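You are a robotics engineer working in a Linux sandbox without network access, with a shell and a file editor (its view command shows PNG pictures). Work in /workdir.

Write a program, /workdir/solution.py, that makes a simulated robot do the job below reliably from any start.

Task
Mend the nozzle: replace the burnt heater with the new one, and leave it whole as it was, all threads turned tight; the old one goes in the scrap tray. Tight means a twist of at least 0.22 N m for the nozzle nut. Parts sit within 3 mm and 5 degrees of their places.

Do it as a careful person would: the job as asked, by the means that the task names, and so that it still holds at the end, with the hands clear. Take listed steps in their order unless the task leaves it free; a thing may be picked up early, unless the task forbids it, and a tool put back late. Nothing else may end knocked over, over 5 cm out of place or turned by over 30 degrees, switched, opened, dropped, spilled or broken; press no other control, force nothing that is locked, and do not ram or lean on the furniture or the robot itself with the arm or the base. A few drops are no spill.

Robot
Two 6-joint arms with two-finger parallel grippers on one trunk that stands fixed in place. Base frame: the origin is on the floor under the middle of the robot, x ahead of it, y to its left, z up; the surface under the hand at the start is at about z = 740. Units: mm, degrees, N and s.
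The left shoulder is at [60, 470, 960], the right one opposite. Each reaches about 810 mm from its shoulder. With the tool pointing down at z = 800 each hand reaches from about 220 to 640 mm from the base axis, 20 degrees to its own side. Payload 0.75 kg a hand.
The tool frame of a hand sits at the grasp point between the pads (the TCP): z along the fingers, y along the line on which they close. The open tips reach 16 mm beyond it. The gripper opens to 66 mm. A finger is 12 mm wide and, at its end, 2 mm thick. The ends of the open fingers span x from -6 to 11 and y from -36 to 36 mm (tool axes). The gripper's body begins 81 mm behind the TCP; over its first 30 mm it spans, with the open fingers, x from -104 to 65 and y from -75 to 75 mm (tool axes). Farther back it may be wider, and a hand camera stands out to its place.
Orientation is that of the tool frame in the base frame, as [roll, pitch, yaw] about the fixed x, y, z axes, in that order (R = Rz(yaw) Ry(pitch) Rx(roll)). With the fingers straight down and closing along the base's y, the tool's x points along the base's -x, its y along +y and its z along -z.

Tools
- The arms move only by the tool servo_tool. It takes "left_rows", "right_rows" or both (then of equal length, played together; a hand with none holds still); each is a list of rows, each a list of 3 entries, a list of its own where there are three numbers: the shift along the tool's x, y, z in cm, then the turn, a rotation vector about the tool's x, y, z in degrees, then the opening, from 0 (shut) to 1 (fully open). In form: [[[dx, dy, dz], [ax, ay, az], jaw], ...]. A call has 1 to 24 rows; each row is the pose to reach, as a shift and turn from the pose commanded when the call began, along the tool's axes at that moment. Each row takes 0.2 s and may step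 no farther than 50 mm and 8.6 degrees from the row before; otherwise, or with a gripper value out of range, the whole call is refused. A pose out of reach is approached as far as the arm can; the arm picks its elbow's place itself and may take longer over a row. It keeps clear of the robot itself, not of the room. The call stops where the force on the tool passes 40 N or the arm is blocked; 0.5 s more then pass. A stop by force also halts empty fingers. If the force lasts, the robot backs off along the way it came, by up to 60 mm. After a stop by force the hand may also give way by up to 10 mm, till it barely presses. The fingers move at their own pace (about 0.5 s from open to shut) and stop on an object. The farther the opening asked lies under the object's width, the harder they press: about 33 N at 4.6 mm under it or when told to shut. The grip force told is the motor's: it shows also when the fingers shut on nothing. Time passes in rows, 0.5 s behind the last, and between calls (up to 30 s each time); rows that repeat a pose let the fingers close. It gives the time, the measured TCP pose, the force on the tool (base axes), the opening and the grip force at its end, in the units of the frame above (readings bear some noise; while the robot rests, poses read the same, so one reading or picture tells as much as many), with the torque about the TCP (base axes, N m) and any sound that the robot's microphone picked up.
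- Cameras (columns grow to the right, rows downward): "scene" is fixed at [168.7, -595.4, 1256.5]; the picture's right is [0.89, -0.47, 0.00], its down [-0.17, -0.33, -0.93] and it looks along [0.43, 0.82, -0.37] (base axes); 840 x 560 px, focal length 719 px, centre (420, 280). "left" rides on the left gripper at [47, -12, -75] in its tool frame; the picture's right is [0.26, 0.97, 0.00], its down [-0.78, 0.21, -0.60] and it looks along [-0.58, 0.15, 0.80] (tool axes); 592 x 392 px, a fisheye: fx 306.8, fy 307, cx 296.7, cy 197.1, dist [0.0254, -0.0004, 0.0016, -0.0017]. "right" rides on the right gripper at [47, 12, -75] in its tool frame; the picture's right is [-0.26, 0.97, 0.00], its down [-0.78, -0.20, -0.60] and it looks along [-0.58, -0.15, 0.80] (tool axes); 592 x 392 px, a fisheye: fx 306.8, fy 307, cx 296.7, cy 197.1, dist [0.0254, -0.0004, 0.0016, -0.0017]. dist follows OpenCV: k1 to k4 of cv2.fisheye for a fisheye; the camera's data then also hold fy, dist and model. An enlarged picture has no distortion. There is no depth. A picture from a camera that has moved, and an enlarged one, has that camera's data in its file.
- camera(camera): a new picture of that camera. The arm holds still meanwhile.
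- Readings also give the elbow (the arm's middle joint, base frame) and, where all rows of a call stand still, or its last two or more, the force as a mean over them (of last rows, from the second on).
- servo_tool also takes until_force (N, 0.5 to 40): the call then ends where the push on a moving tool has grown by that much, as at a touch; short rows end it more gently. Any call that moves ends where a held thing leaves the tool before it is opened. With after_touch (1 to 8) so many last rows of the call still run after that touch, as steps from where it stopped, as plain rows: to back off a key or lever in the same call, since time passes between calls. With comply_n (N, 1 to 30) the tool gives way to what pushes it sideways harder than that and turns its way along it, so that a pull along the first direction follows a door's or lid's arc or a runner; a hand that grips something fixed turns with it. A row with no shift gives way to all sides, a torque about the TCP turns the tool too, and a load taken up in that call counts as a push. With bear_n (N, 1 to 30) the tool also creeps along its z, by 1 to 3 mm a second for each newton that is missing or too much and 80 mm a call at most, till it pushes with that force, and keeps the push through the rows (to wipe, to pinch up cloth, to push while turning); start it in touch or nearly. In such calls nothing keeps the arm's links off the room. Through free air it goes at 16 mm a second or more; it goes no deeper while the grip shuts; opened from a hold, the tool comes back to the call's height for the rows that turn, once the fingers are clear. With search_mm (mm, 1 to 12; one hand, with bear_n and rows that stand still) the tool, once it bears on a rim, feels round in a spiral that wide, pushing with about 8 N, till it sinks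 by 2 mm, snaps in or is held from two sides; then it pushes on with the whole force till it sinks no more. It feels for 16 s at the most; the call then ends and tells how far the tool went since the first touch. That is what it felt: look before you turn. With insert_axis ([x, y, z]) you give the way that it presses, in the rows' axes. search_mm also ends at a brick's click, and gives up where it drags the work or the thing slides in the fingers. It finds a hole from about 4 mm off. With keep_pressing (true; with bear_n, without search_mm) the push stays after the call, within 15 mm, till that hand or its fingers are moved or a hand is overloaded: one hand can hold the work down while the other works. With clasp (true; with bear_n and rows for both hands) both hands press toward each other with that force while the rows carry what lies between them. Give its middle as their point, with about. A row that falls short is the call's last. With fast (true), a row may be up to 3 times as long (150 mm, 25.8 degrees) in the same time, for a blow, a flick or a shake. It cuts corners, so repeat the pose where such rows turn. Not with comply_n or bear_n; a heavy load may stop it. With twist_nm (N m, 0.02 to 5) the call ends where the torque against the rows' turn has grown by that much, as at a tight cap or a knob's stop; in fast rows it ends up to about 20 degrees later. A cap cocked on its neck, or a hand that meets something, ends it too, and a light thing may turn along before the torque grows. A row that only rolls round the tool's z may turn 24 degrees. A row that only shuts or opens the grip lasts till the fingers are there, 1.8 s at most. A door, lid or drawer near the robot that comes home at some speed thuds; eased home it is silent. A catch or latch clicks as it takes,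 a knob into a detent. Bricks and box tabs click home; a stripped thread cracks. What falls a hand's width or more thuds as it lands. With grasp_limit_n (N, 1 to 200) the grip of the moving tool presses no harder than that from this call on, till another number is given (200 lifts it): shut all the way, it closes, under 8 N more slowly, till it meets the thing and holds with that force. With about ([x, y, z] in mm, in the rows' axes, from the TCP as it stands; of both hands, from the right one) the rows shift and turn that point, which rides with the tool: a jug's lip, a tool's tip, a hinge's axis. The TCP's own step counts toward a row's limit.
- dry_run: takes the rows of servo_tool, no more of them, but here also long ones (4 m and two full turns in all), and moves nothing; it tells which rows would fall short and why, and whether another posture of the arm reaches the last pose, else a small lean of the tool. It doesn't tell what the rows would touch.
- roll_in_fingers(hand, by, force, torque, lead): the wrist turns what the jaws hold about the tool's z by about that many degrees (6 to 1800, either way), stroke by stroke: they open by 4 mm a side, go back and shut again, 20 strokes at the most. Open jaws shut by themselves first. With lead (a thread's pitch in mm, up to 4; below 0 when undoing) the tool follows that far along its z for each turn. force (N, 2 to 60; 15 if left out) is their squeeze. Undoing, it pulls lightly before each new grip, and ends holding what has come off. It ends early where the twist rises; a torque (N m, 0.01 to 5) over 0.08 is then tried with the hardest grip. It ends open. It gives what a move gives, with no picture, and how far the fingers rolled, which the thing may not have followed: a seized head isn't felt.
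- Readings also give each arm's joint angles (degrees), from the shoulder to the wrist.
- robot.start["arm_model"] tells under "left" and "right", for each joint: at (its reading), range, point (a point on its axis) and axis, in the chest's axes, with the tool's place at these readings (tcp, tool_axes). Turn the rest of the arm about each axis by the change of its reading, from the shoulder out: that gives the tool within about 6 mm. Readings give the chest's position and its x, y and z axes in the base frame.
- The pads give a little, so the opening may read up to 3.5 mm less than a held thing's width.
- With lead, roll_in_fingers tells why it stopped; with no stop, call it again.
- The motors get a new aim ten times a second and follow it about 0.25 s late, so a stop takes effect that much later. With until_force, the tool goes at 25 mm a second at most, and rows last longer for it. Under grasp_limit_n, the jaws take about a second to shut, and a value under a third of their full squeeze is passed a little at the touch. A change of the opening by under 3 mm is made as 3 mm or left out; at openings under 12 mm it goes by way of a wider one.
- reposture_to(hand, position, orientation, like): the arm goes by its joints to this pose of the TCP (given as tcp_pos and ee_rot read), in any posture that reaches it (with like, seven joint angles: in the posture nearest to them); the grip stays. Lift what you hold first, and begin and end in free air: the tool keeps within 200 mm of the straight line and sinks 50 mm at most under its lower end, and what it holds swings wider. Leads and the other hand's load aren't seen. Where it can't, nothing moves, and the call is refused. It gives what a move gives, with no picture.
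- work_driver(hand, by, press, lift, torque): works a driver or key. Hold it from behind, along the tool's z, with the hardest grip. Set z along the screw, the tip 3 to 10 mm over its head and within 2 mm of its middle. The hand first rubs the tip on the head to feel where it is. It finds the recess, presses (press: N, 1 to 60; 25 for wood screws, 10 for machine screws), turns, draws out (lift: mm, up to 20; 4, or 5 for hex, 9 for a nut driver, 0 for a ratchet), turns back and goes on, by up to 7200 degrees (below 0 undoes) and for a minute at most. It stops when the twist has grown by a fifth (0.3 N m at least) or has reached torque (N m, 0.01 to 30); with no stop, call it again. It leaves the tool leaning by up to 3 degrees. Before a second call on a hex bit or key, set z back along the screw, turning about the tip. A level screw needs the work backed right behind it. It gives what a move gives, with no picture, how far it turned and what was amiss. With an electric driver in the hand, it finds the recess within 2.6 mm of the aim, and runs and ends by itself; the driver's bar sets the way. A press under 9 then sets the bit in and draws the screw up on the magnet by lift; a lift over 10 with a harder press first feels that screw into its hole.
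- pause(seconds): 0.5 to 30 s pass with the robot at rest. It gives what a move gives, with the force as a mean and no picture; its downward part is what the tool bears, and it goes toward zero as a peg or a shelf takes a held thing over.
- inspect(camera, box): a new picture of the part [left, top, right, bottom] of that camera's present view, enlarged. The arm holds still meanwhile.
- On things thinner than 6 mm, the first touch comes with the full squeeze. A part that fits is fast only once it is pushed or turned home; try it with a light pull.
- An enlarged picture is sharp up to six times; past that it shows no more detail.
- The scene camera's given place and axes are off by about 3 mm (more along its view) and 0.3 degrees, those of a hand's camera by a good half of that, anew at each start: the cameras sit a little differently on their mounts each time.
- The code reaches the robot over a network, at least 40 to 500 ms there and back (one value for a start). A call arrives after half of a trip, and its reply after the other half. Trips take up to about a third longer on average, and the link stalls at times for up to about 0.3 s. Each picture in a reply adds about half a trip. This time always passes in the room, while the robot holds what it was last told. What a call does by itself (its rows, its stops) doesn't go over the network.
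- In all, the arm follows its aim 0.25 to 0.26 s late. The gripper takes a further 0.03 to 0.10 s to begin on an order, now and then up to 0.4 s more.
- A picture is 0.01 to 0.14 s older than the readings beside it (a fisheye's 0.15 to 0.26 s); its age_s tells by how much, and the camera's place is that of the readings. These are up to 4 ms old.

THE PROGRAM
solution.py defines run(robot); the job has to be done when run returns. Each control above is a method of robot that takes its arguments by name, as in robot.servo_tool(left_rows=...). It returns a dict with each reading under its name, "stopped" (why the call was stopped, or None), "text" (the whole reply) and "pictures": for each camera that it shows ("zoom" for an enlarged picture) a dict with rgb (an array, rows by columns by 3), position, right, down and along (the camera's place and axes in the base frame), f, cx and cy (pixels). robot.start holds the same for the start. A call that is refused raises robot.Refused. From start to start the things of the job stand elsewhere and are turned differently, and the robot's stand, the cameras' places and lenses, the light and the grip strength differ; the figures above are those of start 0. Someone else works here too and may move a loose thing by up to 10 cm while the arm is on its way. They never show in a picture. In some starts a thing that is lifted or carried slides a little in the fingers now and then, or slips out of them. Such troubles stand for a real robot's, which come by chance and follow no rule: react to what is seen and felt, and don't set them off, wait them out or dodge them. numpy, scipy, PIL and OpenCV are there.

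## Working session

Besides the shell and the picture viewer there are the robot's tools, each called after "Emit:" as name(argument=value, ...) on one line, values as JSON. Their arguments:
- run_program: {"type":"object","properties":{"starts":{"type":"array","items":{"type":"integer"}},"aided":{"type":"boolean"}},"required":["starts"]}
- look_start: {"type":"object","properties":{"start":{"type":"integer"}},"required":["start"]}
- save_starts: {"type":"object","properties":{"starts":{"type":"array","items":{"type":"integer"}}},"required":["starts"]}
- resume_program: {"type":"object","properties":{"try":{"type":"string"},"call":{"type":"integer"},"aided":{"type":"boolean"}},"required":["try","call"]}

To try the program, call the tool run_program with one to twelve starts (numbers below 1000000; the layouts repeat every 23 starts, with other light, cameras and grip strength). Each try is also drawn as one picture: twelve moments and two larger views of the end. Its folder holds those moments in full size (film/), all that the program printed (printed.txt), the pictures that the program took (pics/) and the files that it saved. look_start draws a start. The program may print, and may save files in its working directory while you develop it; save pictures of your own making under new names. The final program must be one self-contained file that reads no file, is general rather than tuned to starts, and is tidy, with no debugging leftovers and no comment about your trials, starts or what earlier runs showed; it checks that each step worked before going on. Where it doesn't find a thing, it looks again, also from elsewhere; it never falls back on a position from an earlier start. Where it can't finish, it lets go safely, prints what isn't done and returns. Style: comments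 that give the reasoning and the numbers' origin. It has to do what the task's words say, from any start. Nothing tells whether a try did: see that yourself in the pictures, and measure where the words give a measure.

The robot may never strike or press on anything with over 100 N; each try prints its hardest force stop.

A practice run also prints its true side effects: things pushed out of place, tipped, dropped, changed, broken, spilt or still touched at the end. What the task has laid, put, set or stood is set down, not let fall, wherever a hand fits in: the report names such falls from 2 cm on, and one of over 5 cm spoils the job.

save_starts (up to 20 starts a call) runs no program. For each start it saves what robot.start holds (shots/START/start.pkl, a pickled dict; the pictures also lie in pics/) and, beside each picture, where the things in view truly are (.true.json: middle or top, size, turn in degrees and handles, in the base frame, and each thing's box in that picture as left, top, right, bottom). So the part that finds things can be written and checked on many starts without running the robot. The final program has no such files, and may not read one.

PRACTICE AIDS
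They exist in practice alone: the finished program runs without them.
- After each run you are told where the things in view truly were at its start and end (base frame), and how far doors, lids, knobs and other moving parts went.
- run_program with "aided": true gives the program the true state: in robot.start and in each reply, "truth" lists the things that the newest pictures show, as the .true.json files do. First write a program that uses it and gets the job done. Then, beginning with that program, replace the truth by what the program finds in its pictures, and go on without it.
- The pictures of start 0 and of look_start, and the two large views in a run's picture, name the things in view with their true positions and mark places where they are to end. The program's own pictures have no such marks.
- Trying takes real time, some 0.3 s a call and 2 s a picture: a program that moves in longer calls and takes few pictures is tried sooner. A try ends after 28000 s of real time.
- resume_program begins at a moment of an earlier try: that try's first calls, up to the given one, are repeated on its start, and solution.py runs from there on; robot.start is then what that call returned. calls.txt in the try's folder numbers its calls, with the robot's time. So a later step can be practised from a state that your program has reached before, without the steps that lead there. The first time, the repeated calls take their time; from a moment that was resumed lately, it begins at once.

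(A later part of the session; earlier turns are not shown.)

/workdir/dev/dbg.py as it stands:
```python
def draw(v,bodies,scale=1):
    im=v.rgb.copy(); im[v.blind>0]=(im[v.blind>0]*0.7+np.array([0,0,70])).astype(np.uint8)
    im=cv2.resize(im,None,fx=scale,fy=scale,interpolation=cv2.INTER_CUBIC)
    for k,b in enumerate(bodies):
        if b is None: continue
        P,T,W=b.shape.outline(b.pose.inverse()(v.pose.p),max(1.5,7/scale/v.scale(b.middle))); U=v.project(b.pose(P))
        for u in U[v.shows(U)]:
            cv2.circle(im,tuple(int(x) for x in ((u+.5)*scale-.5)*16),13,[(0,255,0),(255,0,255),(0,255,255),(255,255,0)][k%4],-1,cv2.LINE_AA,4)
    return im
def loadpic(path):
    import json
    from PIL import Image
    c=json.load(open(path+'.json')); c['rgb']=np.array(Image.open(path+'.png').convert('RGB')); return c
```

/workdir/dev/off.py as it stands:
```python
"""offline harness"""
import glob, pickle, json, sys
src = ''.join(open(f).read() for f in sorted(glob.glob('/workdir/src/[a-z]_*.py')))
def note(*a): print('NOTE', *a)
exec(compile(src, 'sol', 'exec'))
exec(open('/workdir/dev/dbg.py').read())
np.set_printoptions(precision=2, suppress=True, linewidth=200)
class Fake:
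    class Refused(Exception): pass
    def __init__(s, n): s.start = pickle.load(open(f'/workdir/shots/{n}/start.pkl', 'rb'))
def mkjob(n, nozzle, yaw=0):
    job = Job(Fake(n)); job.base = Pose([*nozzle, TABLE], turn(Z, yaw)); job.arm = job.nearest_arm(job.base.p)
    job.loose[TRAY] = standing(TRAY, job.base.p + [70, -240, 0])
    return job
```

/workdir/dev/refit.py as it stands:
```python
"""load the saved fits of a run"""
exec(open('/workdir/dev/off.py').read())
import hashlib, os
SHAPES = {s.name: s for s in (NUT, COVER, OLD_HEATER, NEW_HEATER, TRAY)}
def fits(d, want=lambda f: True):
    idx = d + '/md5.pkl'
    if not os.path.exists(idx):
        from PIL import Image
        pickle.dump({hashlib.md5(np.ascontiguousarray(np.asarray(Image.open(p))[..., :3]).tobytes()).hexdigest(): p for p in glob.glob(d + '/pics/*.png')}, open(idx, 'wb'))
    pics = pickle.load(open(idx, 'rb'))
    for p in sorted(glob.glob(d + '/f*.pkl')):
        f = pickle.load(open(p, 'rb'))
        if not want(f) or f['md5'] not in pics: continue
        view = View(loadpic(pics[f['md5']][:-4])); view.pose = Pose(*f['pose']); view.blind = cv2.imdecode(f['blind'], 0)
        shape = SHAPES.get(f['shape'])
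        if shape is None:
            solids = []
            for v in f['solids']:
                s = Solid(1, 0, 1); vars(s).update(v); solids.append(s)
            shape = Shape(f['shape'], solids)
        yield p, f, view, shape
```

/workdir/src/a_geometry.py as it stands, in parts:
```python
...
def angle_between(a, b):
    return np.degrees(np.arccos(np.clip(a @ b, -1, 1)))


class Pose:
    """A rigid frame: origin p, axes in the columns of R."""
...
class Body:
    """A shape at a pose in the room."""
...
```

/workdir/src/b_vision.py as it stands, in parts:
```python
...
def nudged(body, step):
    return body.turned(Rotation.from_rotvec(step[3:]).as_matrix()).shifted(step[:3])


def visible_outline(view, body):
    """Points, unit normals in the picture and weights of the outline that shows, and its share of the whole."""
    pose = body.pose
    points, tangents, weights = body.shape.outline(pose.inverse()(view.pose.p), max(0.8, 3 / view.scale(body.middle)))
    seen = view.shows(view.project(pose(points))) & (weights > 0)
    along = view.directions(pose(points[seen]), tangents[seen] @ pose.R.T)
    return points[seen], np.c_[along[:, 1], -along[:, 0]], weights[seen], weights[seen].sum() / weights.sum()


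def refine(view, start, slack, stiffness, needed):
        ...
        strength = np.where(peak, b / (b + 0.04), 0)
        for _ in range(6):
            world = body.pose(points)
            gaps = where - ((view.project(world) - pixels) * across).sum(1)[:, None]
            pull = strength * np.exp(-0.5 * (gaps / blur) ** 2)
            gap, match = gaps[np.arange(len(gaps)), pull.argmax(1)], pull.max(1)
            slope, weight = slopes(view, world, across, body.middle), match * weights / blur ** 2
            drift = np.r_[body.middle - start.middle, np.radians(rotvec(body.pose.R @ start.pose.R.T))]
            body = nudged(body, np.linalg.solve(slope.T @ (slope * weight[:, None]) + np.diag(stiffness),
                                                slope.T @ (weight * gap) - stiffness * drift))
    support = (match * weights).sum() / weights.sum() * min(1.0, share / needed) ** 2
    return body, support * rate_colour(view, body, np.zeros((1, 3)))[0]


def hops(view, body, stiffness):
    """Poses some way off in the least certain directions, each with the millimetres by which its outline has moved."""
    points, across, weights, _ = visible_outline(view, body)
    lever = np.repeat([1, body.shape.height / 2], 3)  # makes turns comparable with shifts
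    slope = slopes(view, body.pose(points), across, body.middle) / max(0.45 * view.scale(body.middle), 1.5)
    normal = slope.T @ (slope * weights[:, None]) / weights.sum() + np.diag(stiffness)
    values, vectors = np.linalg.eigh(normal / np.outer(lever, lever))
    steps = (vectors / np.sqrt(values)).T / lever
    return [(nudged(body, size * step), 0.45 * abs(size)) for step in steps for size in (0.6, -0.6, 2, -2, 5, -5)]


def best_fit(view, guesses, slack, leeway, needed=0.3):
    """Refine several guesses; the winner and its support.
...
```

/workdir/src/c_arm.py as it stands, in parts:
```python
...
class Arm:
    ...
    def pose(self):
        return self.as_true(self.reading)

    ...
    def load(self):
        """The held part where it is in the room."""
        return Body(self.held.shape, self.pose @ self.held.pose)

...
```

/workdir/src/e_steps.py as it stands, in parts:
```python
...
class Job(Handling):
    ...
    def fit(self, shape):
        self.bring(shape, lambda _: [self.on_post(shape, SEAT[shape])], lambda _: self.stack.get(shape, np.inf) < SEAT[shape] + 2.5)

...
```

```bash
cd /workdir && python3 - <<'EOF'
p='src/b_vision.py'; s=open(p).read()
s=s.replace('''            body = nudged(body, np.linalg.solve(slope.T @ (slope * weight[:, None]) + np.diag(stiffness),
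                                                slope.T @ (weight * gap) - stiffness * drift))''','''            normal = slope.T @ (slope * weight[:, None]) + holding(body, stiffness)
            body = nudged(body, np.linalg.solve(normal, slope.T @ (weight * gap) - stiffness * drift))''')
s=s.replace('''    normal = slope.T @ (slope * weights[:, None]) / weights.sum() + np.diag(stiffness)''','''    normal = slope.T @ (slope * weights[:, None]) / weights.sum() + holding(body, stiffness)''')
s=s.replace('''def visible_outline(''','''def holding(body, stiffness):
    """What holds a pose in a fit.  No edge tells a round part's spin, so that is locked."""
    spin = np.r_[0, 0, 0, body.pose.axis] * body.shape.round
    return np.diag(stiffness) + 1e8 * np.outer(spin, spin)


def visible_outline(''')
s=s.replace('''    steps = (vectors / np.sqrt(values)).T / lever
''','''    steps = (vectors / np.sqrt(values)).T[:6 - body.shape.round] / lever
''')
open(p,'w').write(s)
EOF
cat > /tmp/t13.py <<'EOF'
exec(open('/workdir/dev/refit.py').read())
res = []
for d in sys.argv[2:]:
    for p, f, view, shape in fits(d, lambda f: f['result'][2] > 0.3 and f['shape'] not in ('nozzle', 'scrap tray')):
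        old = Body(shape, Pose(*f['result'][:2]))
        new, s = best_fit(view, [Body(shape, Pose(*g)) for g in f['guesses']], f['slack'], f['leeway'], f['needed'])
        if new is None: new = old
        res.append((p, f['who'], shape.name, old.middle, old.pose.axis, f['result'][2], s, new.middle - old.middle, angle_between(new.pose.axis, old.pose.axis), new.pose.axis))
pickle.dump(res, open(sys.argv[1], 'wb'))
EOF
cat > /tmp/t14.py <<'EOF'
import pickle, numpy as np, collections
np.set_printoptions(precision=2, suppress=True, linewidth=200)
R=pickle.load(open('/tmp/r1.pkl','rb'))+pickle.load(open('/tmp/r2.pkl','rb'))
G=collections.defaultdict(list)
for p,who,name,pos,ax,s0,s,d,a,ax2 in R:
    if abs(ax[2])<0.5 and 'measure' not in who:
        if max(s,s0)>0.47: print(p[5:-4],who,name,pos.round(),'%.2f %.2f'%(s0,s),d)
    else: G[who,name, bool(ax[2]>0)].append([s0,s,np.hypot(*d[:2]),d[2],a,np.degrees(np.arccos(abs(ax[2]))),np.degrees(np.arccos(min(1,abs(ax2[2]))))])
for k,v in sorted(G.items()): v=np.array(v); print(*k,len(v),'\n     min',v.min(0),'med',np.median(v,0),'max',v.max(0))
EOF
time (python3 /tmp/t13.py /tmp/r1.pkl runs/016_start{7,16,2} & python3 /tmp/t13.py /tmp/r2.pkl runs/015_start{8,6,10} runs/016_start11; wait) 2>&1 | tail -5; python3 /tmp/t14.py
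```

```text
016_start7/f054 sight<search cover tube [357. 282. 759.] 0.48 0.48 [-0. -0.  0.]
016_start7/f061 sight<search cover tube [ 299. -104.  758.] 0.58 0.58 [ 0.    0.   -0.01]
016_start7/f062 sight<examine cover tube [ 300. -104.  756.] 0.60 0.60 [ 0.01  0.   -0.02]
016_start7/f063 examine<search cover tube [ 299. -104.  758.] 0.52 0.52 [-0.02 -0.01  0.15]
016_start7/f066 sight<search cover tube [357. 282. 759.] 0.48 0.48 [-0.   -0.01 -0.  ]
016_start7/f073 sight<examine cover tube [673.  15. 752.] 0.40 0.49 [ -1.43   2.11 -11.46]
016_start7/f074 examine<search cover tube [672.  15. 753.] 0.47 0.51 [ 7.96  5.25 -8.2 ]
016_start7/f076 sight<examine cover tube [ 299. -111.  763.] 0.72 0.72 [ 0. -0. -0.]
016_start7/f077 examine<confirm cover tube [ 299. -111.  763.] 0.54 0.54 [ 0. -0. -0.]
016_start7/f078 sight<examine cover tube [ 300. -111.  763.] 0.75 0.75 [-0. -0. -0.]
016_start7/f079 examine<confirm cover tube [ 300. -111.  763.] 0.54 0.54 [-0. -0.  0.]
016_start7/f083 sight<search cover tube [ 297. -110.  759.] 0.64 0.64 [ 0.  0. -0.]
016_start7/f084 sight<examine cover tube [ 297. -111.  758.] 0.61 0.62 [-0.3   0.13  0.4 ]
016_start7/f089 sight<search cover tube [654.   8. 759.] 0.47 0.47 [ 0.1  -0.03  0.01]
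016_start7/f090 sight<examine cover tube [673.   8. 741.] 0.57 0.57 [ 0.04  0.   -0.02]
016_start7/f091 examine<search cover tube [674.   9. 740.] 0.50 0.50 [ 0.01  0.   -0.01]
016_start7/f100 sight<examine cover tube [ 287. -117.  761.] 0.69 0.69 [-0.  0.  0.]
016_start7/f101 examine<confirm cover tube [ 287. -116.  761.] 0.53 0.53 [-0.  0.  0.]
016_start7/f111 sight<search cover tube [ 299. -108.  755.] 0.66 0.66 [ 0.  0. -0.]
016_start7/f112 sight<examine cover tube [ 299. -108.  755.] 0.62 0.62 [-0.07 -0.01  0.07]
016_start7/f113 examine<search cover tube [ 299. -107.  755.] 0.50 0.50 [-0.02 -0.    0.02]
016_start7/f120 sight<examine cover tube [666.  15. 747.] 0.54 0.48 [-40.9  -11.63  17.02]
016_start7/f121 examine<search cover tube [686.  19. 738.] 0.53 0.52 [-19.09  -3.09   7.96]
016_start7/f122 sight<examine cover tube [ 294. -111.  767.] 0.69 0.69 [0.   0.01 0.01]
016_start7/f123 examine<confirm cover tube [ 294. -111.  767.] 0.48 0.48 [-0.  0.  0.]
016_start7/f124 sight<examine cover tube [ 290. -111.  769.] 0.73 0.73 [0. 0. 0.]
016_start7/f125 examine<confirm cover tube [ 290. -110.  769.] 0.53 0.53 [0. 0. 0.]
016_start7/f126 sight<examine cover tube [ 296. -105.  762.] 0.68 0.67 [ 0. -0. -0.]
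016_start7/f128 sight<examine cover tube [ 298. -103.  763.] 0.71 0.71 [-0. -0. -0.]
016_start7/f129 examine<confirm cover tube [ 298. -102.  763.] 0.50 0.50 [-0.01  0.01  0.01]
016_start7/f131 sight<search cover tube [ 680. -164.  759.] 0.55 0.55 [ 0.32 -0.   -0.09]
016_start7/f134 sight<search cover tube [ 782. -167.  759.] 0.54 0.55 [-0.14  0.    0.03]
016_start7/f139 sight<examine cover tube [625.  74. 758.] 0.47 0.47 [ 0.11  0.03 -0.04]
016_start7/f140 examine<search cover tube [600.  65. 767.] 0.46 0.49 [ 42.48  14.37 -15.51]
016_start7/f149 examine<search cover tube [655. -86. 751.] 0.49 0.49 [ 0.12  0.01 -0.04]
016_start16/f043 sight<search burnt heater [447. 226. 755.] 0.55 0.55 [ 0.02 -0.01 -0.05]
016_start16/f044 sight<examine burnt heater [452. 226. 744.] 0.60 0.59 [-9.47  1.05 18.22]
016_start16/f046 sight<search burnt heater [265. 202. 757.] 0.63 0.63 [ 0. -0. -0.]
016_start16/f047 sight<examine burnt heater [265. 202. 758.] 0.66 0.62 [ 0.08 -0.13 -0.89]
016_start16/f054 sight<search burnt heater [440. 226. 756.] 0.56 0.55 [ 0.17 -0.07 -0.29]
016_start16/f055 sight<examine burnt heater [443. 227. 762.] 0.60 0.60 [ 3.4  -0.38 -6.5 ]
016_start16/f056 sight<examine burnt heater [268. 209. 752.] 0.66 0.65 [-0.    0.01 -0.03]
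016_start16/f057 sight<examine burnt heater [270. 210. 753.] 0.71 0.71 [-0.01  0.03 -0.1 ]
016_start2/f062 sight<search cover tube [ 819. -168.  760.] 0.52 0.52 [ 0.01 -0.04  0.03]
016_start2/f063 sight<examine cover tube [ 843. -165.  744.] 0.58 0.58 [-0.47 -0.11  0.35]
016_start2/f064 examine<search cover tube [ 839. -166.  746.] 0.57 0.57 [ 0.09  0.02 -0.07]
016_start2/f068 sight<search cover tube [ 795. -173.  759.] 0.51 0.50 [-0.21 -0.16  0.18]
015_start8/f078 sight<examine nozzle nut [ 832. -105.  752.] 0.61 0.65 [ -2.15  -5.28 -22.09]
015_start10/f004 sight<search new heater [631. 505. 755.] 0.49 0.49 [-0.  0. -0.]
015_start10/f006 sight<search new heater [632. 488. 755.] 0.49 0.49 [ 0.   -0.02  0.  ]
examine<confirm cover tube False 14 
     min [ 0.33  0.35  0.1  -5.52  0.02  0.19  0.12] med [ 0.41  0.41  1.17 -1.66  0.23  0.49  0.45] max [0.44 0.43 4.34 5.37 0.72 1.01 1.03]
examine<confirm nozzle nut False 20 
     min [ 0.53  0.54  0.02 -2.17  0.    0.24  0.08] med [ 0.59  0.59  0.55 -0.36  0.27  1.27  1.22] max [0.61 0.61 1.51 1.59 4.75 4.83 4.79]
examine<search cover tube False 1 
     min [ 0.53  0.53  0.22 -2.29  0.3   0.22  0.14] med [ 0.53  0.53  0.22 -2.29  0.3   0.22  0.14] max [ 0.53  0.53  0.22 -2.29  0.3   0.22  0.14]
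examine<search nozzle nut False 1 
     min [ 0.64  0.64  0.03 -0.07  0.22 11.95 11.88] med [ 0.64  0.64  0.03 -0.07  0.22 11.95 11.88] max [ 0.64  0.64  0.03 -0.07  0.22 11.95 11.88]
find_on_post<locate cover tube True 1 
     min [0.67 0.67 0.   0.   0.   0.4  0.4 ] med [0.67 0.67 0.   0.   0.   0.4  0.4 ] max [0.67 0.67 0.   0.   0.   0.4  0.4 ]
find_on_post<nut_height nozzle nut True 33 
     min [ 0.65  0.65  0.   -0.17  0.    0.21  0.2 ] med [0.7  0.7  0.   0.   0.   0.38 0.38] max [0.74 0.74 0.12 0.01 0.3  2.87 2.88]
find_on_post<thread_on cover tube True 6 
     min [ 0.56  0.56  0.   -0.    0.    0.2   0.2 ] med [ 0.63  0.63  0.   -0.    0.    0.31  0.31] max [0.67 0.67 0.01 0.04 0.01 0.82 0.82]
find_on_post<thread_on new heater True 7 
     min [ 0.53  0.53  0.   -0.02  0.    0.12  0.13] med [0.57 0.56 0.01 0.   0.   0.18 0.18] max [0.6  0.6  0.27 0.42 0.07 0.19 0.25]
find_on_post<thread_on nozzle nut True 6 
     min [ 0.67  0.67  0.   -0.    0.    0.2   0.2 ] med [ 0.7   0.7   0.   -0.    0.    0.27  0.27] max [0.72 0.72 0.   0.   0.   0.33 0.33]
measure_load<measure_load burnt heater False 1 
     min [ 0.82  0.82  0.   -0.    0.   89.15 89.15] med [ 0.82  0.82  0.   -0.    0.   89.15 89.15] max [ 0.82  0.82  0.   -0.    0.   89.15 89.15]
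measure_load<measure_load burnt heater True 23 
     min [ 0.69  0.68  0.   -0.05  0.    0.15  0.17] med [0.74 0.75 0.04 0.01 0.03 0.64 0.67] max [0.82 0.82 0.37 0.26 0.41 1.56 1.49]
measure_load<measure_load cover tube True 40 
     min [ 0.35  0.55  0.   -0.29  0.    0.12  0.12] med [ 0.78  0.78  0.   -0.    0.    0.5   0.5 ] max [ 0.85  0.85 12.93  0.13 31.23 11.55 20.47]
measure_load<measure_load new heater True 34 
     min [ 0.62  0.61  0.   -0.15  0.    0.06  0.05] med [ 0.75  0.75  0.02 -0.01  0.02  0.45  0.44] max [0.83 0.83 0.23 0.13 0.38 3.06 3.04]
measure_load<measure_load nozzle nut True 40 
     min [ 0.66  0.66  0.   -0.96  0.    0.02  0.06] med [ 0.74  0.74  0.07 -0.05  0.09  0.63  0.62] max [0.79 0.78 1.04 0.11 1.16 4.82 4.91]
sight<examine burnt heater True 22 
     min [ 0.56  0.56  0.02 -1.16  0.02  0.07  0.11] med [0.65 0.65 0.31 0.06 0.16 0.32 0.31] max [0.71 0.7  0.85 0.8  0.77 3.5  3.49]
sight<examine cover tube True 22 
     min [ 0.57  0.57  0.   -3.27  0.    0.13  0.1 ] med [ 0.63  0.63  1.31 -1.75  0.24  0.5   0.43] max [ 0.71  0.71  2.64 -0.01  0.52  0.98  1.02]
sight<examine new heater True 34 
     min [ 0.57  0.57  0.01 -5.6   0.    0.06  0.01] med [ 0.68  0.68  1.2  -0.99  0.21  0.38  0.31] max [0.74 0.74 4.7  0.01 0.97 1.73 2.17]
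sight<examine nozzle nut True 21 
     min [ 0.61  0.62  0.02 -2.61  0.03  0.11  0.07] med [ 0.69  0.69  0.87 -0.61  0.38  1.09  0.99] max [0.74 0.74 1.77 0.96 5.81 7.09 6.91]
sight<search burnt heater True 2 
     min [ 0.31  0.28  0.32 -0.74  0.02  0.02  0.01] med [ 0.48  0.48  2.55 -0.19  0.05  0.2   0.23] max [0.66 0.67 4.78 0.35 0.07 0.39 0.45]
sight<search cover tube True 1 
     min [ 0.66  0.66  0.02 -0.11  0.    0.06  0.05] med [ 0.66  0.66  0.02 -0.11  0.    0.06  0.05] max [ 0.66  0.66  0.02 -0.11  0.    0.06  0.05]
sight<search new heater True 11 
     min [ 0.67  0.65  0.13 -5.92  0.    0.    0.  ] med [ 0.71  0.7   0.46 -0.27  0.02  0.04  0.05] max [ 0.76  0.76  9.55 -0.01  0.31  0.3   0.38]
sight<search nozzle nut True 1 
     min [ 0.6   0.6   0.05 -0.28  0.    0.04  0.04] med [ 0.6   0.6   0.05 -0.28  0.    0.04  0.04] max [ 0.6   0.6   0.05 -0.28  0.    0.04  0.04]
real	3m15.638s
user	6m19.967s
sys	0m0.311s
```

```bash
cd /workdir; ls; wc -l src/*.py; cat dev/build.sh; cat src/a_geometry.py
```

```text
__pycache__
dev
pics
runs
shots
solution.py
src
start0
  282 src/a_geometry.py
  294 src/b_vision.py
  252 src/c_arm.py
  270 src/d_job.py
  474 src/e_steps.py
 1572 total
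#!/bin/bash
cd /workdir
if [ "$1" = final ]; then cat src/[a-z]_*.py > solution.py
else { cat src/[a-z]_*.py; echo; echo; sed '/^def loadpic/,$d' dev/dbg.py; cat dev/hooks.py; } > solution.py; fi
python3 -m py_compile solution.py && wc -l solution.py
"""Replace the burnt heater of the hot-runner nozzle.

The nozzle is a stack on a bolted post: ring, heater, cover tube, copper tip, nut.
The tip's collar (17 mm) is slimmer than the thread (20 mm) that heater and cover must
pass anyway, so the tip stays in its seat.  The order is: nut off, cover off, old heater
to the tray, new heater on, cover on, nut on and tight.

The arms are soft and read some millimetres and degrees wrong, while the fits leave about
1 mm.  So every part is measured by fitting its known outline to a picture, the bolted
base serves as the yardstick for the arm, and the joints' friction is offset in each move.

Units: mm, N, N m; angles in degrees unless a name says otherwise.
"""
import collections
import contextlib
import copy
import functools
import itertools

import cv2
import numpy as np
from scipy.spatial.transform import Rotation

TABLE = 740.0  # height of the work top, from the robot's description
MIDDLE = np.array([500, 0, TABLE])  # of what the arms can reach
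X, Y, Z = np.eye(3)


class Trouble(Exception):
    """A step did not work; the text says what was seen or felt."""


class Missing(Trouble):
    """No camera shows a thing from anywhere, so that trying again is of no use."""


@contextlib.contextmanager
def another_try():
    """Tell of a trouble and go on to the next round of the loop that this stands in."""
    try:
        yield
    except Missing:
        raise
    except Trouble as trouble:
        print(f"Trying again, since {trouble}.")
        note("TROUBLE", trouble)


# ---------------------------------------------------------------- poses

def turn(axis, degrees):
    """Rotation matrix about a unit axis."""
    return Rotation.from_rotvec(np.radians(degrees) * np.asarray(axis, float)).as_matrix()


def rotvec(matrix):
    """Rotation vector of a matrix, in degrees."""
    return Rotation.from_matrix(matrix).as_rotvec(degrees=True)


def swing(a, b):
    """The smallest rotation that takes unit vector a to unit vector b."""
    normal = np.cross(a, b)
    size = np.linalg.norm(normal)
    if size < 1e-9:
        return np.eye(3) if a @ b > 0 else turn(X, 180)
    return turn(normal / size, np.degrees(np.arctan2(size, a @ b)))


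def bearing(vector):
    """Direction of a vector seen from above."""
    return np.degrees(np.arctan2(vector[1], vector[0]))


def angle_between(a, b):
    return np.degrees(np.arccos(np.clip(a @ b, -1, 1)))


class Pose:
    """A rigid frame: origin p, axes in the columns of R."""

    def __init__(self, p, R=None):
        self.p = np.array(p, float)
        self.R = np.eye(3) if R is None else np.array(R, float)

    def __matmul__(self, other):
        return Pose(self(other.p), self.R @ other.R)

    def __call__(self, points):
        return np.asarray(points, float) @ self.R.T + self.p

    def inverse(self):
        return Pose(-self.R.T @ self.p, self.R.T)

    def shifted(self, step):
        return Pose(self.p + step, self.R)

    def turned(self, rotation, about):
        return Pose(about + rotation @ (self.p - about), rotation @ self.R)

    def towards(self, other, share):
        step = Rotation.from_rotvec(share * rotvec(other.R @ self.R.T), degrees=True)
        return Pose(self.p + share * (other.p - self.p), step.as_matrix() @ self.R)

    @property
    def axis(self):
        return self.R[:, 2]


# ---------------------------------------------------------------- shapes

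class Solid:
    """An upright cylinder (half = radius) or box (half = two half widths) on a shape's axis.

    trust weighs its edges in a fit; colour names the test that its surface should pass.
    """

    def __init__(self, half, low, high, trust=1.0, colour=None):
        self.round = np.isscalar(half)
        self.half = np.array([half, half] if self.round else half, float)
        self.low, self.high, self.trust, self.colour = low, high, trust, colour

    def hides(self, points, eye):
        """Which of the points have this solid between themselves and the eye."""
        skin = 0.15  # points on the solid's own surface must stay visible
        way = eye - points
        way = np.where(np.abs(way) < 1e-9, 1e-9, way)
        first = (np.r_[-self.half, self.low] + skin - points) / way
        last = (np.r_[self.half, self.high] - skin - points) / way
        enter = np.maximum(np.minimum(first, last).max(1), 0)
        leave = np.minimum(np.maximum(first, last).min(1), 1)
        if self.round:
            a = (way[:, :2] ** 2).sum(1)
            b = (points[:, :2] * way[:, :2]).sum(1)
            c = (points[:, :2] ** 2).sum(1) - (self.half[0] - skin) ** 2
            root = np.sqrt(np.maximum(b * b - a * c, 0))
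            enter, leave = np.maximum(enter, (-b - root) / a), np.minimum(leave, (root - b) / a)
        return enter < leave

    def distance(self, points):
        """Distance of points from the solid, negative inside."""
        if self.round:
            sides = [np.hypot(points[:, 0], points[:, 1]) - self.half[0]]
        else:
            sides = list((np.abs(points[:, :2]) - self.half).T)
        gaps = np.array(sides + [np.maximum(self.low - points[:, 2], points[:, 2] - self.high)])
        return np.linalg.norm(np.maximum(gaps, 0), axis=0) + np.minimum(gaps.max(0), 0)

    def hull(self, margin=0.0):
        """Points round the lower rim, then round the upper one, that span the solid."""
        rim = circle_points(1, 0, 0.4)[0][:, :2] if self.round else [(1, 1), (-1, 1), (-1, -1), (1, -1)]
        return np.array([[*(self.half + margin) * xy, z]
                         for z in (self.low - margin, self.high + margin) for xy in rim])

    def edges(self, eye, step):
        """Rims and side outlines as seen from the eye: a list of (points, tangents)."""
        if not self.round:
            c = self.hull()
            return [line_points(c[k + i], c[k + (i + 1) % 4], step) for k in (0, 4) for i in range(4)]
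        radius, away = self.half[0], np.hypot(eye[0], eye[1])
        found = [circle_points(radius, z, step) for z in (self.low, self.high)]
        if away > 1.02 * radius:
            for side in (1, -1):
                foot = radius * turn(Z, bearing(eye) + side * np.degrees(np.arccos(radius / away))) @ X
                found.append(line_points(foot + self.low * Z, foot + self.high * Z, step))
        return found

    def surface(self, eye):
        """Some points on the faces that are turned to the eye."""
        if self.round and abs(eye[2]) > 6 * (np.hypot(eye[0], eye[1]) - self.half[0]):  # seen end on
            return circle_points(self.half[0] - 1.5, self.high if eye[2] > 0 else self.low, 8)[0]
        if self.round:
            return np.array([self.half[0] * turn(Z, bearing(eye) + a) @ X + z * Z for a in (-45, 0, 45)
                             for z in np.linspace(self.low, self.high, 6)[1:-1]])
        return np.array([[i * self.half[0], j * self.half[1], self.high]
                         for i in (-0.8, 0, 0.8) for j in (-0.8, -0.4, 0, 0.4, 0.8)])


def line_points(a, b, step):
    length = np.linalg.norm(b - a)
    count = max(1, int(length / step))
    return a + np.outer((np.arange(count) + 0.5) / count, b - a), np.tile((b - a) / length, (count, 1))


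def circle_points(radius, z, step):
    a = np.linspace(0, 2 * np.pi, max(12, int(2 * np.pi * radius / step)), endpoint=False)
    return (np.c_[radius * np.cos(a), radius * np.sin(a), np.full(len(a), z)],
            np.c_[-np.sin(a), np.cos(a), np.zeros(len(a))])


class Shape:
    """Solids on one axis, origin at the foot; rims are further circular edges as (radius, z).

    mouth is the radius of the opening in the top, through which rims in the bore can be seen.
    """

    def __init__(self, name, solids, rims=(), mouth=0.0):
        self.name, self.solids, self.rims, self.mouth = name, solids, rims, mouth
        self.radius = max(s.half.max() for s in solids)
        self.height = max([s.high for s in solids] + [z for _, z in rims])
        self.round = all(s.round for s in solids)

    def hides(self, points, eye):
        return np.any([s.hides(points, eye) for s in self.solids], axis=0)

    def outline(self, eye, step):
        """Visible edge points with their tangents and weights; all in the shape's frame."""
        pieces = [(p, t, s.trust) for s in self.solids for p, t in s.edges(eye, step)]
        pieces += [(*circle_points(radius, z, step), 1.0) for radius, z in self.rims]
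        points = np.concatenate([p for p, _, _ in pieces])
        tangents = np.concatenate([t for _, t, _ in pieces])
        weights = np.concatenate([np.full(len(p), w) for p, _, w in pieces])
        seen = ~self.hides(points, eye)
        if eye[2] > self.height:
            at_top = points + (eye - points) * (self.height - points[:, 2:]) / (eye[2] - points[:, 2:])
            seen |= np.hypot(at_top[:, 0], at_top[:, 1]) < self.mouth
        return points[seen], tangents[seen], weights[seen]

    def swatches(self, eye):
        """(colour, visible surface points) for each solid with a telling colour."""
        patches = [(s.colour, s.surface(eye)) for s in self.solids if s.colour]
        return [(colour, points[~self.hides(points, eye)]) for colour, points in patches]


# Sizes are those at which the edges show in enlarged pictures, chamfers and windings included.
HEATER_RIMS = [(12.3, 62), (11.3, 61), (12.3, 0)]
NEW_HEATER = Shape("new heater", [Solid(15.15, 0.5, 62, colour="brass")], HEATER_RIMS, 12.3)
OLD_HEATER = Shape("burnt heater", [Solid(15.15, 0.5, 62, colour="dark")], HEATER_RIMS, 12.3)
COVER = Shape("cover tube", [Solid(19.1, 0.3, 67, colour="steel")], [(11.2, 67), (19.1, 63.7), (16, 0)])
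NUT = Shape("nozzle nut", [Solid(17.1, 0.3, 24.7, colour="dark")], [(16.8, 25), (5.8, 25), (17.1, 22), (10.2, 0)])
HEATERS = (NEW_HEATER, OLD_HEATER)  # both ends of a heater are alike
TRAY = Shape("scrap tray", [Solid((60, 80), 0, 35, colour="red")])

# Heights on the nozzle, above the table.
RING_TOP, POST_TOP, THREAD_TOP, COLLAR_TOP, TIP_TOP = 52.0, 117.0, 131.5, 140.0, 155.0
NUT_SEAT = RING_TOP + COVER.height
PITCH, THREAD_TURNS = 1.5, 4.0
NUT_FREE = NUT_SEAT + PITCH * THREAD_TURNS
# Plate, block, neck, ring, post, thread and the tip's collar and cone.  The ring has some play
# and the thread shows many edges, so they count for less in a fit.
BASE = [Solid((44.65, 69.7), 0.5, 11.5, colour="dark"), Solid((29.5, 33.9), 11.5, 29.5, 0.5), Solid(25, 29.5, 42, 0.5),
        Solid(22.1, 42, RING_TOP, 0.3), Solid(11, RING_TOP, POST_TOP - 1.5),
        Solid(9.8, POST_TOP - 1.5, THREAD_TOP, 0.3), Solid(8.5, THREAD_TOP, COLLAR_TOP - 0.3),
        Solid(5, COLLAR_TOP - 0.3, 144, 0.2), Solid(2.5, 144, TIP_TOP - 2, 0.0)]


def nozzle_shape(stack):
    """The nozzle with the given parts on it; stack maps each part to the height of its foot."""
    parts = [Solid(s.radius, z, z + s.height, 1.0 if s is NUT else 0.2, s.solids[0].colour)
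             for s, z in stack.items()]
    return Shape("nozzle", BASE + parts)


class Body:
    """A shape at a pose in the room."""

    def __init__(self, shape, pose):
        self.shape, self.pose = shape, pose

    @property
    def middle(self):
        return self.pose(Z * self.shape.height / 2)

    def shifted(self, step):
        return Body(self.shape, self.pose.shifted(step))

    def turned(self, rotation):
        return Body(self.shape, self.pose.turned(rotation, self.middle))

    def flipped(self):
        return self.turned(turn(self.pose.R @ X, 180))

    def distance(self, points):
        local = self.pose.inverse()(points)
        return np.min([s.distance(local) for s in self.shape.solids], axis=0)

    def hulls(self, margin=0.0):
        return [self.pose(s.hull(margin)) for s in self.shape.solids]

    def points(self):
        return np.concatenate(self.hulls())
```

```bash
cd /workdir; cat src/b_vision.py
```

```text
# ---------------------------------------------------------------- pictures

class Camera:
    """Place and lens of the camera that took a picture."""

    def __init__(self, picture):
        u, _, vt = np.linalg.svd(np.array([picture[k] for k in ("right", "down", "along")], float).T)
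        self.pose = Pose(picture["position"], u @ vt)
        self.size = np.array(np.shape(picture["rgb"])[1::-1])
        self.focal = np.array([picture["f"], picture.get("fy", picture["f"])], float)
        self.centre = np.array([picture["cx"], picture["cy"]], float) - 0.5
        self.fisheye = picture.get("dist") if picture.get("model") == "fisheye" else None

    def moved(self, motion):
        other = copy.copy(self)
        other.pose = motion @ self.pose
        return other

    def project(self, points):
        local = (np.asarray(points, float) - self.pose.p) @ self.pose.R
        flat, depth = local[..., :2], local[..., 2:]
        if self.fisheye is None:
            return self.centre + self.focal * flat / np.maximum(depth, 1.0)
        off = np.maximum(np.linalg.norm(flat, axis=-1, keepdims=True), 1e-9)
        theta = np.minimum(np.arctan2(off, depth), 1.5)
        bent = theta * (1 + sum(k * theta ** (2 * i + 2) for i, k in enumerate(self.fisheye)))
        return self.centre + self.focal * flat * bent / off

    def directions(self, points, tangents):
        """Unit vectors in the picture along edges that run through these points."""
        along = self.project(points + 0.1 * tangents) - self.project(points)
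        return along / (np.linalg.norm(along, axis=-1, keepdims=True) + 1e-12)

    def scale(self, point):
        """Pixels for one millimetre at this point."""
        return self.focal[0] / np.linalg.norm(point - self.pose.p)

    def box(self, points, margin):
        """The part of the frame that holds these points and `margin` mm around them."""
        pixels, margin = self.project(points), margin * self.scale(points.mean(0))
        low = np.clip(pixels.min(0) - margin, 0, self.size - 40)
        high = np.clip(pixels.max(0) + margin, low + 40, self.size)
        return [int(v) for v in (*low, *high)]


class View(Camera):
    """A picture with its camera."""

    def __init__(self, picture):
        super().__init__(picture)
        self.rgb = np.ascontiguousarray(np.asarray(picture["rgb"])[..., :3])
        # Logarithms make an edge equally strong in bright and dim light.
        self.log = cv2.GaussianBlur(np.log(self.rgb.astype(np.float32) + 20), (0, 0), 0.8)
        self.blind = np.zeros(self.rgb.shape[:2], np.uint8)
        self.cache = {}

    def masked(self, hulls):
        """The same view, blind wherever one of these convex clouds of points stands."""
        other = copy.copy(self)
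        other.blind = self.blind.copy()
        for points in hulls:
            points = points[(points - self.pose.p) @ self.pose.axis > 5]
            if len(points) > 2:
                pixels = np.clip(self.project(points), -20000, 20000).astype(np.int32)
                cv2.fillConvexPoly(other.blind, cv2.convexHull(pixels), 1)
        return other

    def pick(self, image, pixels, shrink=1):
        """Values of an image at pixels; the image may be smaller than the picture."""
        at = ((pixels + 0.5) / shrink).astype(int)
        return image[np.clip(at[..., 1], 0, image.shape[0] - 1), np.clip(at[..., 0], 0, image.shape[1] - 1)]

    def frames(self, pixels):
        return ((pixels > 2) & (pixels < self.size - 3)).all(-1)

    def shows(self, pixels):
        return self.frames(pixels) & (self.pick(self.blind, pixels) == 0)

    def edge_maps(self, shrink):
        """Edge strength (0 to 1) for eight edge directions, in a shrunk copy of the picture."""
        if shrink not in self.cache:
            small = cv2.resize(self.log, None, fx=1 / shrink, fy=1 / shrink, interpolation=cv2.INTER_AREA)
            gx, gy = cv2.Sobel(small, cv2.CV_32F, 1, 0) / 8, cv2.Sobel(small, cv2.CV_32F, 0, 1) / 8
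            maps = []
            for a in np.arange(8) * np.pi / 8:
                across = np.linalg.norm(gy * np.cos(a) - gx * np.sin(a), axis=2)
                along = np.linalg.norm(gx * np.cos(a) + gy * np.sin(a), axis=2)
                edge = np.maximum(across - along - 0.005, 0)
                maps.append(cv2.GaussianBlur(edge / (edge + 0.04), (0, 0), 0.6))
            self.cache[shrink] = np.array(maps)
        return self.cache[shrink]

    def table_colour(self):
        """The grey-blue in which this picture shows the work top in front of the robot."""
        pixels = self.project(np.array([450, 0, TABLE]) + grid(240, 2, X, 3 * Y))
        colours = self.pick(self.rgb, pixels[self.shows(pixels)]).astype(float)
        colours = colours[(colours.min(1) > 55) & (colours[:, 0] < 1.12 * colours[:, 2])]
        return np.median(colours, axis=0) if len(colours) > 50 else np.array([115, 127, 135])

    def colour_map(self, colour):
        """Where the picture has the named colour.  Dividing by the table's colour takes out light and cast."""
        if colour not in self.cache:
            smooth = cv2.GaussianBlur(self.rgb.astype(np.float32), (0, 0), 1.0)
            r, g, b = ((smooth + 4) / (self.table_colour() + 4)).transpose(2, 0, 1)
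            light = (r + g + b) / 3
            tests = {"red": (r > 2.6 * g) & (r > 2.6 * b),
                     "brass": (r > 1.35 * b) & (g > 1.15 * b) & (g > 0.6 * r) & (b < 1.1),
                     "dark": (light < 0.6) & (r < 2.6 * g),
                     "steel": (light > 0.3) & (r < 1.4 * b),
                     "table": (light > 0.55) & (light < 1.35) & (r < 1.2 * b) & (r > 0.8 * b)}
            self.cache[colour] = tests[colour].astype(np.float32)
        return self.cache[colour]

    def cluttered(self, pixels):
        """Which pixels show an edge or another colour than the table's."""
        return (self.pick(self.edge_maps(2).max(0), pixels, 2) > 0.35) | (self.pick(self.colour_map("table"), pixels) == 0)

    def is_bare(self, spot, radius):
        offsets = grid(radius, 3)
        pixels = self.project(spot + offsets[np.linalg.norm(offsets, axis=1) < radius])
        return self.shows(pixels).all() and not self.cluttered(pixels).any()

    def patches(self, shape):
        """Up to ten places on the table that stand out from their surroundings by a shape's size and colour."""
        step = 4
        places = MIDDLE + shape.height / 2 * Z + grid(700, step)
        pixels, side = self.project(places), round(np.sqrt(len(places)))
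        hits = self.shows(pixels) * self.cluttered(pixels) * self.pick(self.colour_map(shape.solids[0].colour), pixels)
        middle, round_about = (cv2.GaussianBlur(hits.reshape(side, side), (0, 0), k * shape.radius / step) for k in (1, 4))
        reachable = (places[:, 0] > 170) & (places[:, 0] < 760)
        sharp = np.linalg.norm(places - self.pose.p, axis=1) < 2.2 * self.focal[0]  # a pixel spans under 2.2 mm
        score, found = (middle - round_about).ravel() * reachable * sharp, []
        while len(found) < 10 and score.max() > 0.12:
            found.append(places[score.argmax()])
            score[np.linalg.norm(places - found[-1], axis=1) < 3.5 * shape.radius] = 0
        return found

    def profiles(self, pixels, across, reach):
        """Edge strength on a line across each outline point, from -reach to reach pixels."""
        along = np.c_[-across[:, 1], across[:, 0]]
        strips = (pixels[:, None, None] + np.arange(-reach - 1, reach + 2)[:, None, None] * across[:, None, None]
                  + np.array([-2, 0, 2])[:, None] * along[:, None, None])
        flat = strips.reshape(len(pixels), -1, 2).astype(np.float32)
        values = cv2.remap(self.log, flat[..., 0], flat[..., 1], cv2.INTER_LINEAR,
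                           borderMode=cv2.BORDER_REPLICATE).reshape(strips.shape[:3] + (3,)).mean(2)
        return np.linalg.norm(values[:, 2:] - values[:, :-2], axis=2) / 2


def rate_colour(view, body, offsets):
    """For each offset of a body, how far its surface has the right colours (1: fully)."""
    rating = np.ones(len(offsets))
    for colour, patch in body.shape.swatches(body.pose.inverse()(view.pose.p)):
        pixels = view.project(body.pose(patch) + offsets[:, None])
        seen = view.shows(pixels)
        hits = (view.pick(view.colour_map(colour), pixels) * seen).sum(1)
        # Glare and shade spoil some points, so six in ten earn full marks.
        rating *= 0.25 + 0.75 * np.minimum((hits + 0.5) / (0.6 * seen.sum(1) + 0.6), 1)
    return rating


def rate_edges(view, body, offsets, spacing):
    """For each offset of a body, how far edges lie within about `spacing` mm of its outline."""
    points, tangents, weights = body.shape.outline(body.pose.inverse()(view.pose.p), max(2.5, body.shape.radius / 12))
    points, weights = body.pose(points), np.sqrt(weights)
    along = view.directions(points, tangents @ body.pose.R.T)
    direction = np.round(np.arctan2(along[:, 1], along[:, 0]) / np.pi * 8).astype(int) % 8
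    shrink = int(np.clip(round(0.55 * spacing * view.scale(body.middle)), 1, 12))
    pixels = view.project(points + offsets[:, None])
    seen, strength = view.shows(pixels) * weights, np.zeros(pixels.shape[:2])
    for k, edges in enumerate(view.edge_maps(shrink)):
        strength[:, direction == k] = view.pick(edges, pixels[:, direction == k], shrink)
    # A body of which less than half shows can't earn full marks.
    return (strength * seen).sum(1) / np.maximum(seen.sum(1), 0.5 * weights.sum())


def grid(reach, spacing, first=X, second=Y):
    """Offsets on a square grid in the plane of two directions."""
    steps = spacing * np.arange(-np.ceil(reach / spacing), np.ceil(reach / spacing) + 1)
    return (steps[:, None, None] * first + steps[:, None] * second).reshape(-1, 3)


def shortlist(view, bodies, offsets, spacing, keep):
    """Try each body at all offsets; the best placings of the best few."""
    found = []
    for body in bodies:
        colour = rate_colour(view, body, offsets)
        likely = colour >= min(0.6, colour.max())
        if colour.max() > 0.3:
            rating = colour[likely] * rate_edges(view, body, offsets[likely], spacing)
            found.append((rating.max(), body.shifted(offsets[likely][rating.argmax()])))
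    return [body for _, body in sorted(found, key=lambda pair: -pair[0])[:keep]]


def sweep(view, bodies, reach, spacing, keep=4):
    """Slide bodies up to `reach` mm over the table; the best placings.

    The area is cut into tiles so small that one outline serves for a whole tile.
    """
    middle = bodies[0].middle
    tile = min(max(0.12 * np.linalg.norm(middle - view.pose.p), 8 * spacing), 2 * reach)
    tiles = [step for step in grid(reach - tile / 2, tile)
             if view.frames(view.project(middle + step + grid(tile / 2, tile / 4))).any()]
    return shortlist(view, [body.shifted(step) for step in tiles for body in bodies],
                     grid(tile / 2, spacing), spacing, keep)


def slopes(view, points, across, pivot):
    """Pixels by which points move across their edges for a shift (mm) and a turn (radians) about the pivot."""
    pixels = view.project(points)
    shift = np.stack([((view.project(points + 0.01 * e) - pixels) * across).sum(1) / 0.01 for e in (X, Y, Z)], 1)
    return np.c_[shift, np.cross(points - pivot, shift)]


def nudged(body, step):
    return body.turned(Rotation.from_rotvec(step[3:]).as_matrix()).shifted(step[:3])


def holding(body, stiffness):
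    """What holds a pose in a fit.  No edge tells a round part's spin, so that is locked."""
    spin = np.r_[0, 0, 0, body.pose.axis] * body.shape.round
    return np.diag(stiffness) + 1e8 * np.outer(spin, spin)


def visible_outline(view, body):
    """Points, unit normals in the picture and weights of the outline that shows, and its share of the whole."""
    pose = body.pose
    points, tangents, weights = body.shape.outline(pose.inverse()(view.pose.p), max(0.8, 3 / view.scale(body.middle)))
    seen = view.shows(view.project(pose(points))) & (weights > 0)
    along = view.directions(pose(points[seen]), tangents[seen] @ pose.R.T)
    return points[seen], np.c_[along[:, 1], -along[:, 0]], weights[seen], weights[seen].sum() / weights.sum()


def refine(view, start, slack, stiffness, needed):
    """Fit a body that is within `slack` mm of its place to the picture's edges.

    stiffness holds the pose where the edges don't settle it.  Returns the fitted body and its
    support: the share of its outline that lies on edges, less for wrong colours, and less if not
    the needed share of it is in view, since a bit of outline would fit any edge.
    """
    body, scale = start, view.scale(start.middle)
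    for blur in np.geomspace(max(slack * scale, 2.0), max(0.22 * scale, 1.0), 5 if slack > 1 else 3):
        points, across, weights, share = visible_outline(view, body)
        if len(points) < 15:
            return start, 0.0
        pixels, reach = view.project(body.pose(points)), int(3 * blur) + 2
        profile = view.profiles(pixels, across, reach)
        a, b, c = profile[:, :-2], profile[:, 1:-1], profile[:, 2:]
        peak = (b > a) & (b >= c) & (b > 0.012)
        where = np.arange(1 - reach, reach) + np.where(peak, (a - c) / np.minimum(a - 2 * b + c, -1e-9) / 2, 0)
        strength = np.where(peak, b / (b + 0.04), 0)
        for _ in range(6):
            world = body.pose(points)
            gaps = where - ((view.project(world) - pixels) * across).sum(1)[:, None]
            pull = strength * np.exp(-0.5 * (gaps / blur) ** 2)
            gap, match = gaps[np.arange(len(gaps)), pull.argmax(1)], pull.max(1)
            slope, weight = slopes(view, world, across, body.middle), match * weights / blur ** 2
            drift = np.r_[body.middle - start.middle, np.radians(rotvec(body.pose.R @ start.pose.R.T))]
            normal = slope.T @ (slope * weight[:, None]) + holding(body, stiffness)
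            body = nudged(body, np.linalg.solve(normal, slope.T @ (weight * gap) - stiffness * drift))
    support = (match * weights).sum() / weights.sum() * min(1.0, share / needed) ** 2
    return body, support * rate_colour(view, body, np.zeros((1, 3)))[0]


def hops(view, body, stiffness):
    """Poses some way off in the least certain directions, each with the millimetres by which its outline has moved."""
    points, across, weights, _ = visible_outline(view, body)
    lever = np.repeat([1, body.shape.height / 2], 3)  # makes turns comparable with shifts
    slope = slopes(view, body.pose(points), across, body.middle) / max(0.45 * view.scale(body.middle), 1.5)
    normal = slope.T @ (slope * weights[:, None]) / weights.sum() + holding(body, stiffness)
    values, vectors = np.linalg.eigh(normal / np.outer(lever, lever))
    steps = (vectors / np.sqrt(values)).T[:6 - body.shape.round] / lever
    return [(nudged(body, size * step), 0.45 * abs(size)) for step in steps for size in (0.6, -0.6, 2, -2, 5, -5)]


def best_fit(view, guesses, slack, leeway, needed=0.3):
    """Refine several guesses; the winner and its support.

    leeway is (mm, degrees) that the pose may be off, each one number or three for the room's axes.
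    Windings, grooves and chamfers give edges side by side, so the winner hops to get off a wrong one.
    """
    stiffness = 1 / np.r_[np.broadcast_to(leeway[0], 3), np.radians(np.broadcast_to(leeway[1], 3))] ** 2
    best, support, starts = None, 0.0, [(guess, slack) for guess in guesses]
    for _ in range(5):
        body, rating = max((refine(view, *start, stiffness, needed) for start in starts),
                           key=lambda fit: fit[1], default=(None, 0.0))
        if rating < support + 0.01:
            break
        best, support = body, rating
        if support < 0.2:  # nothing like it
            break
        starts = [(hop, max(0.6, 0.66 * moved)) for hop, moved in hops(view, best, stiffness)]
    return best, support
```

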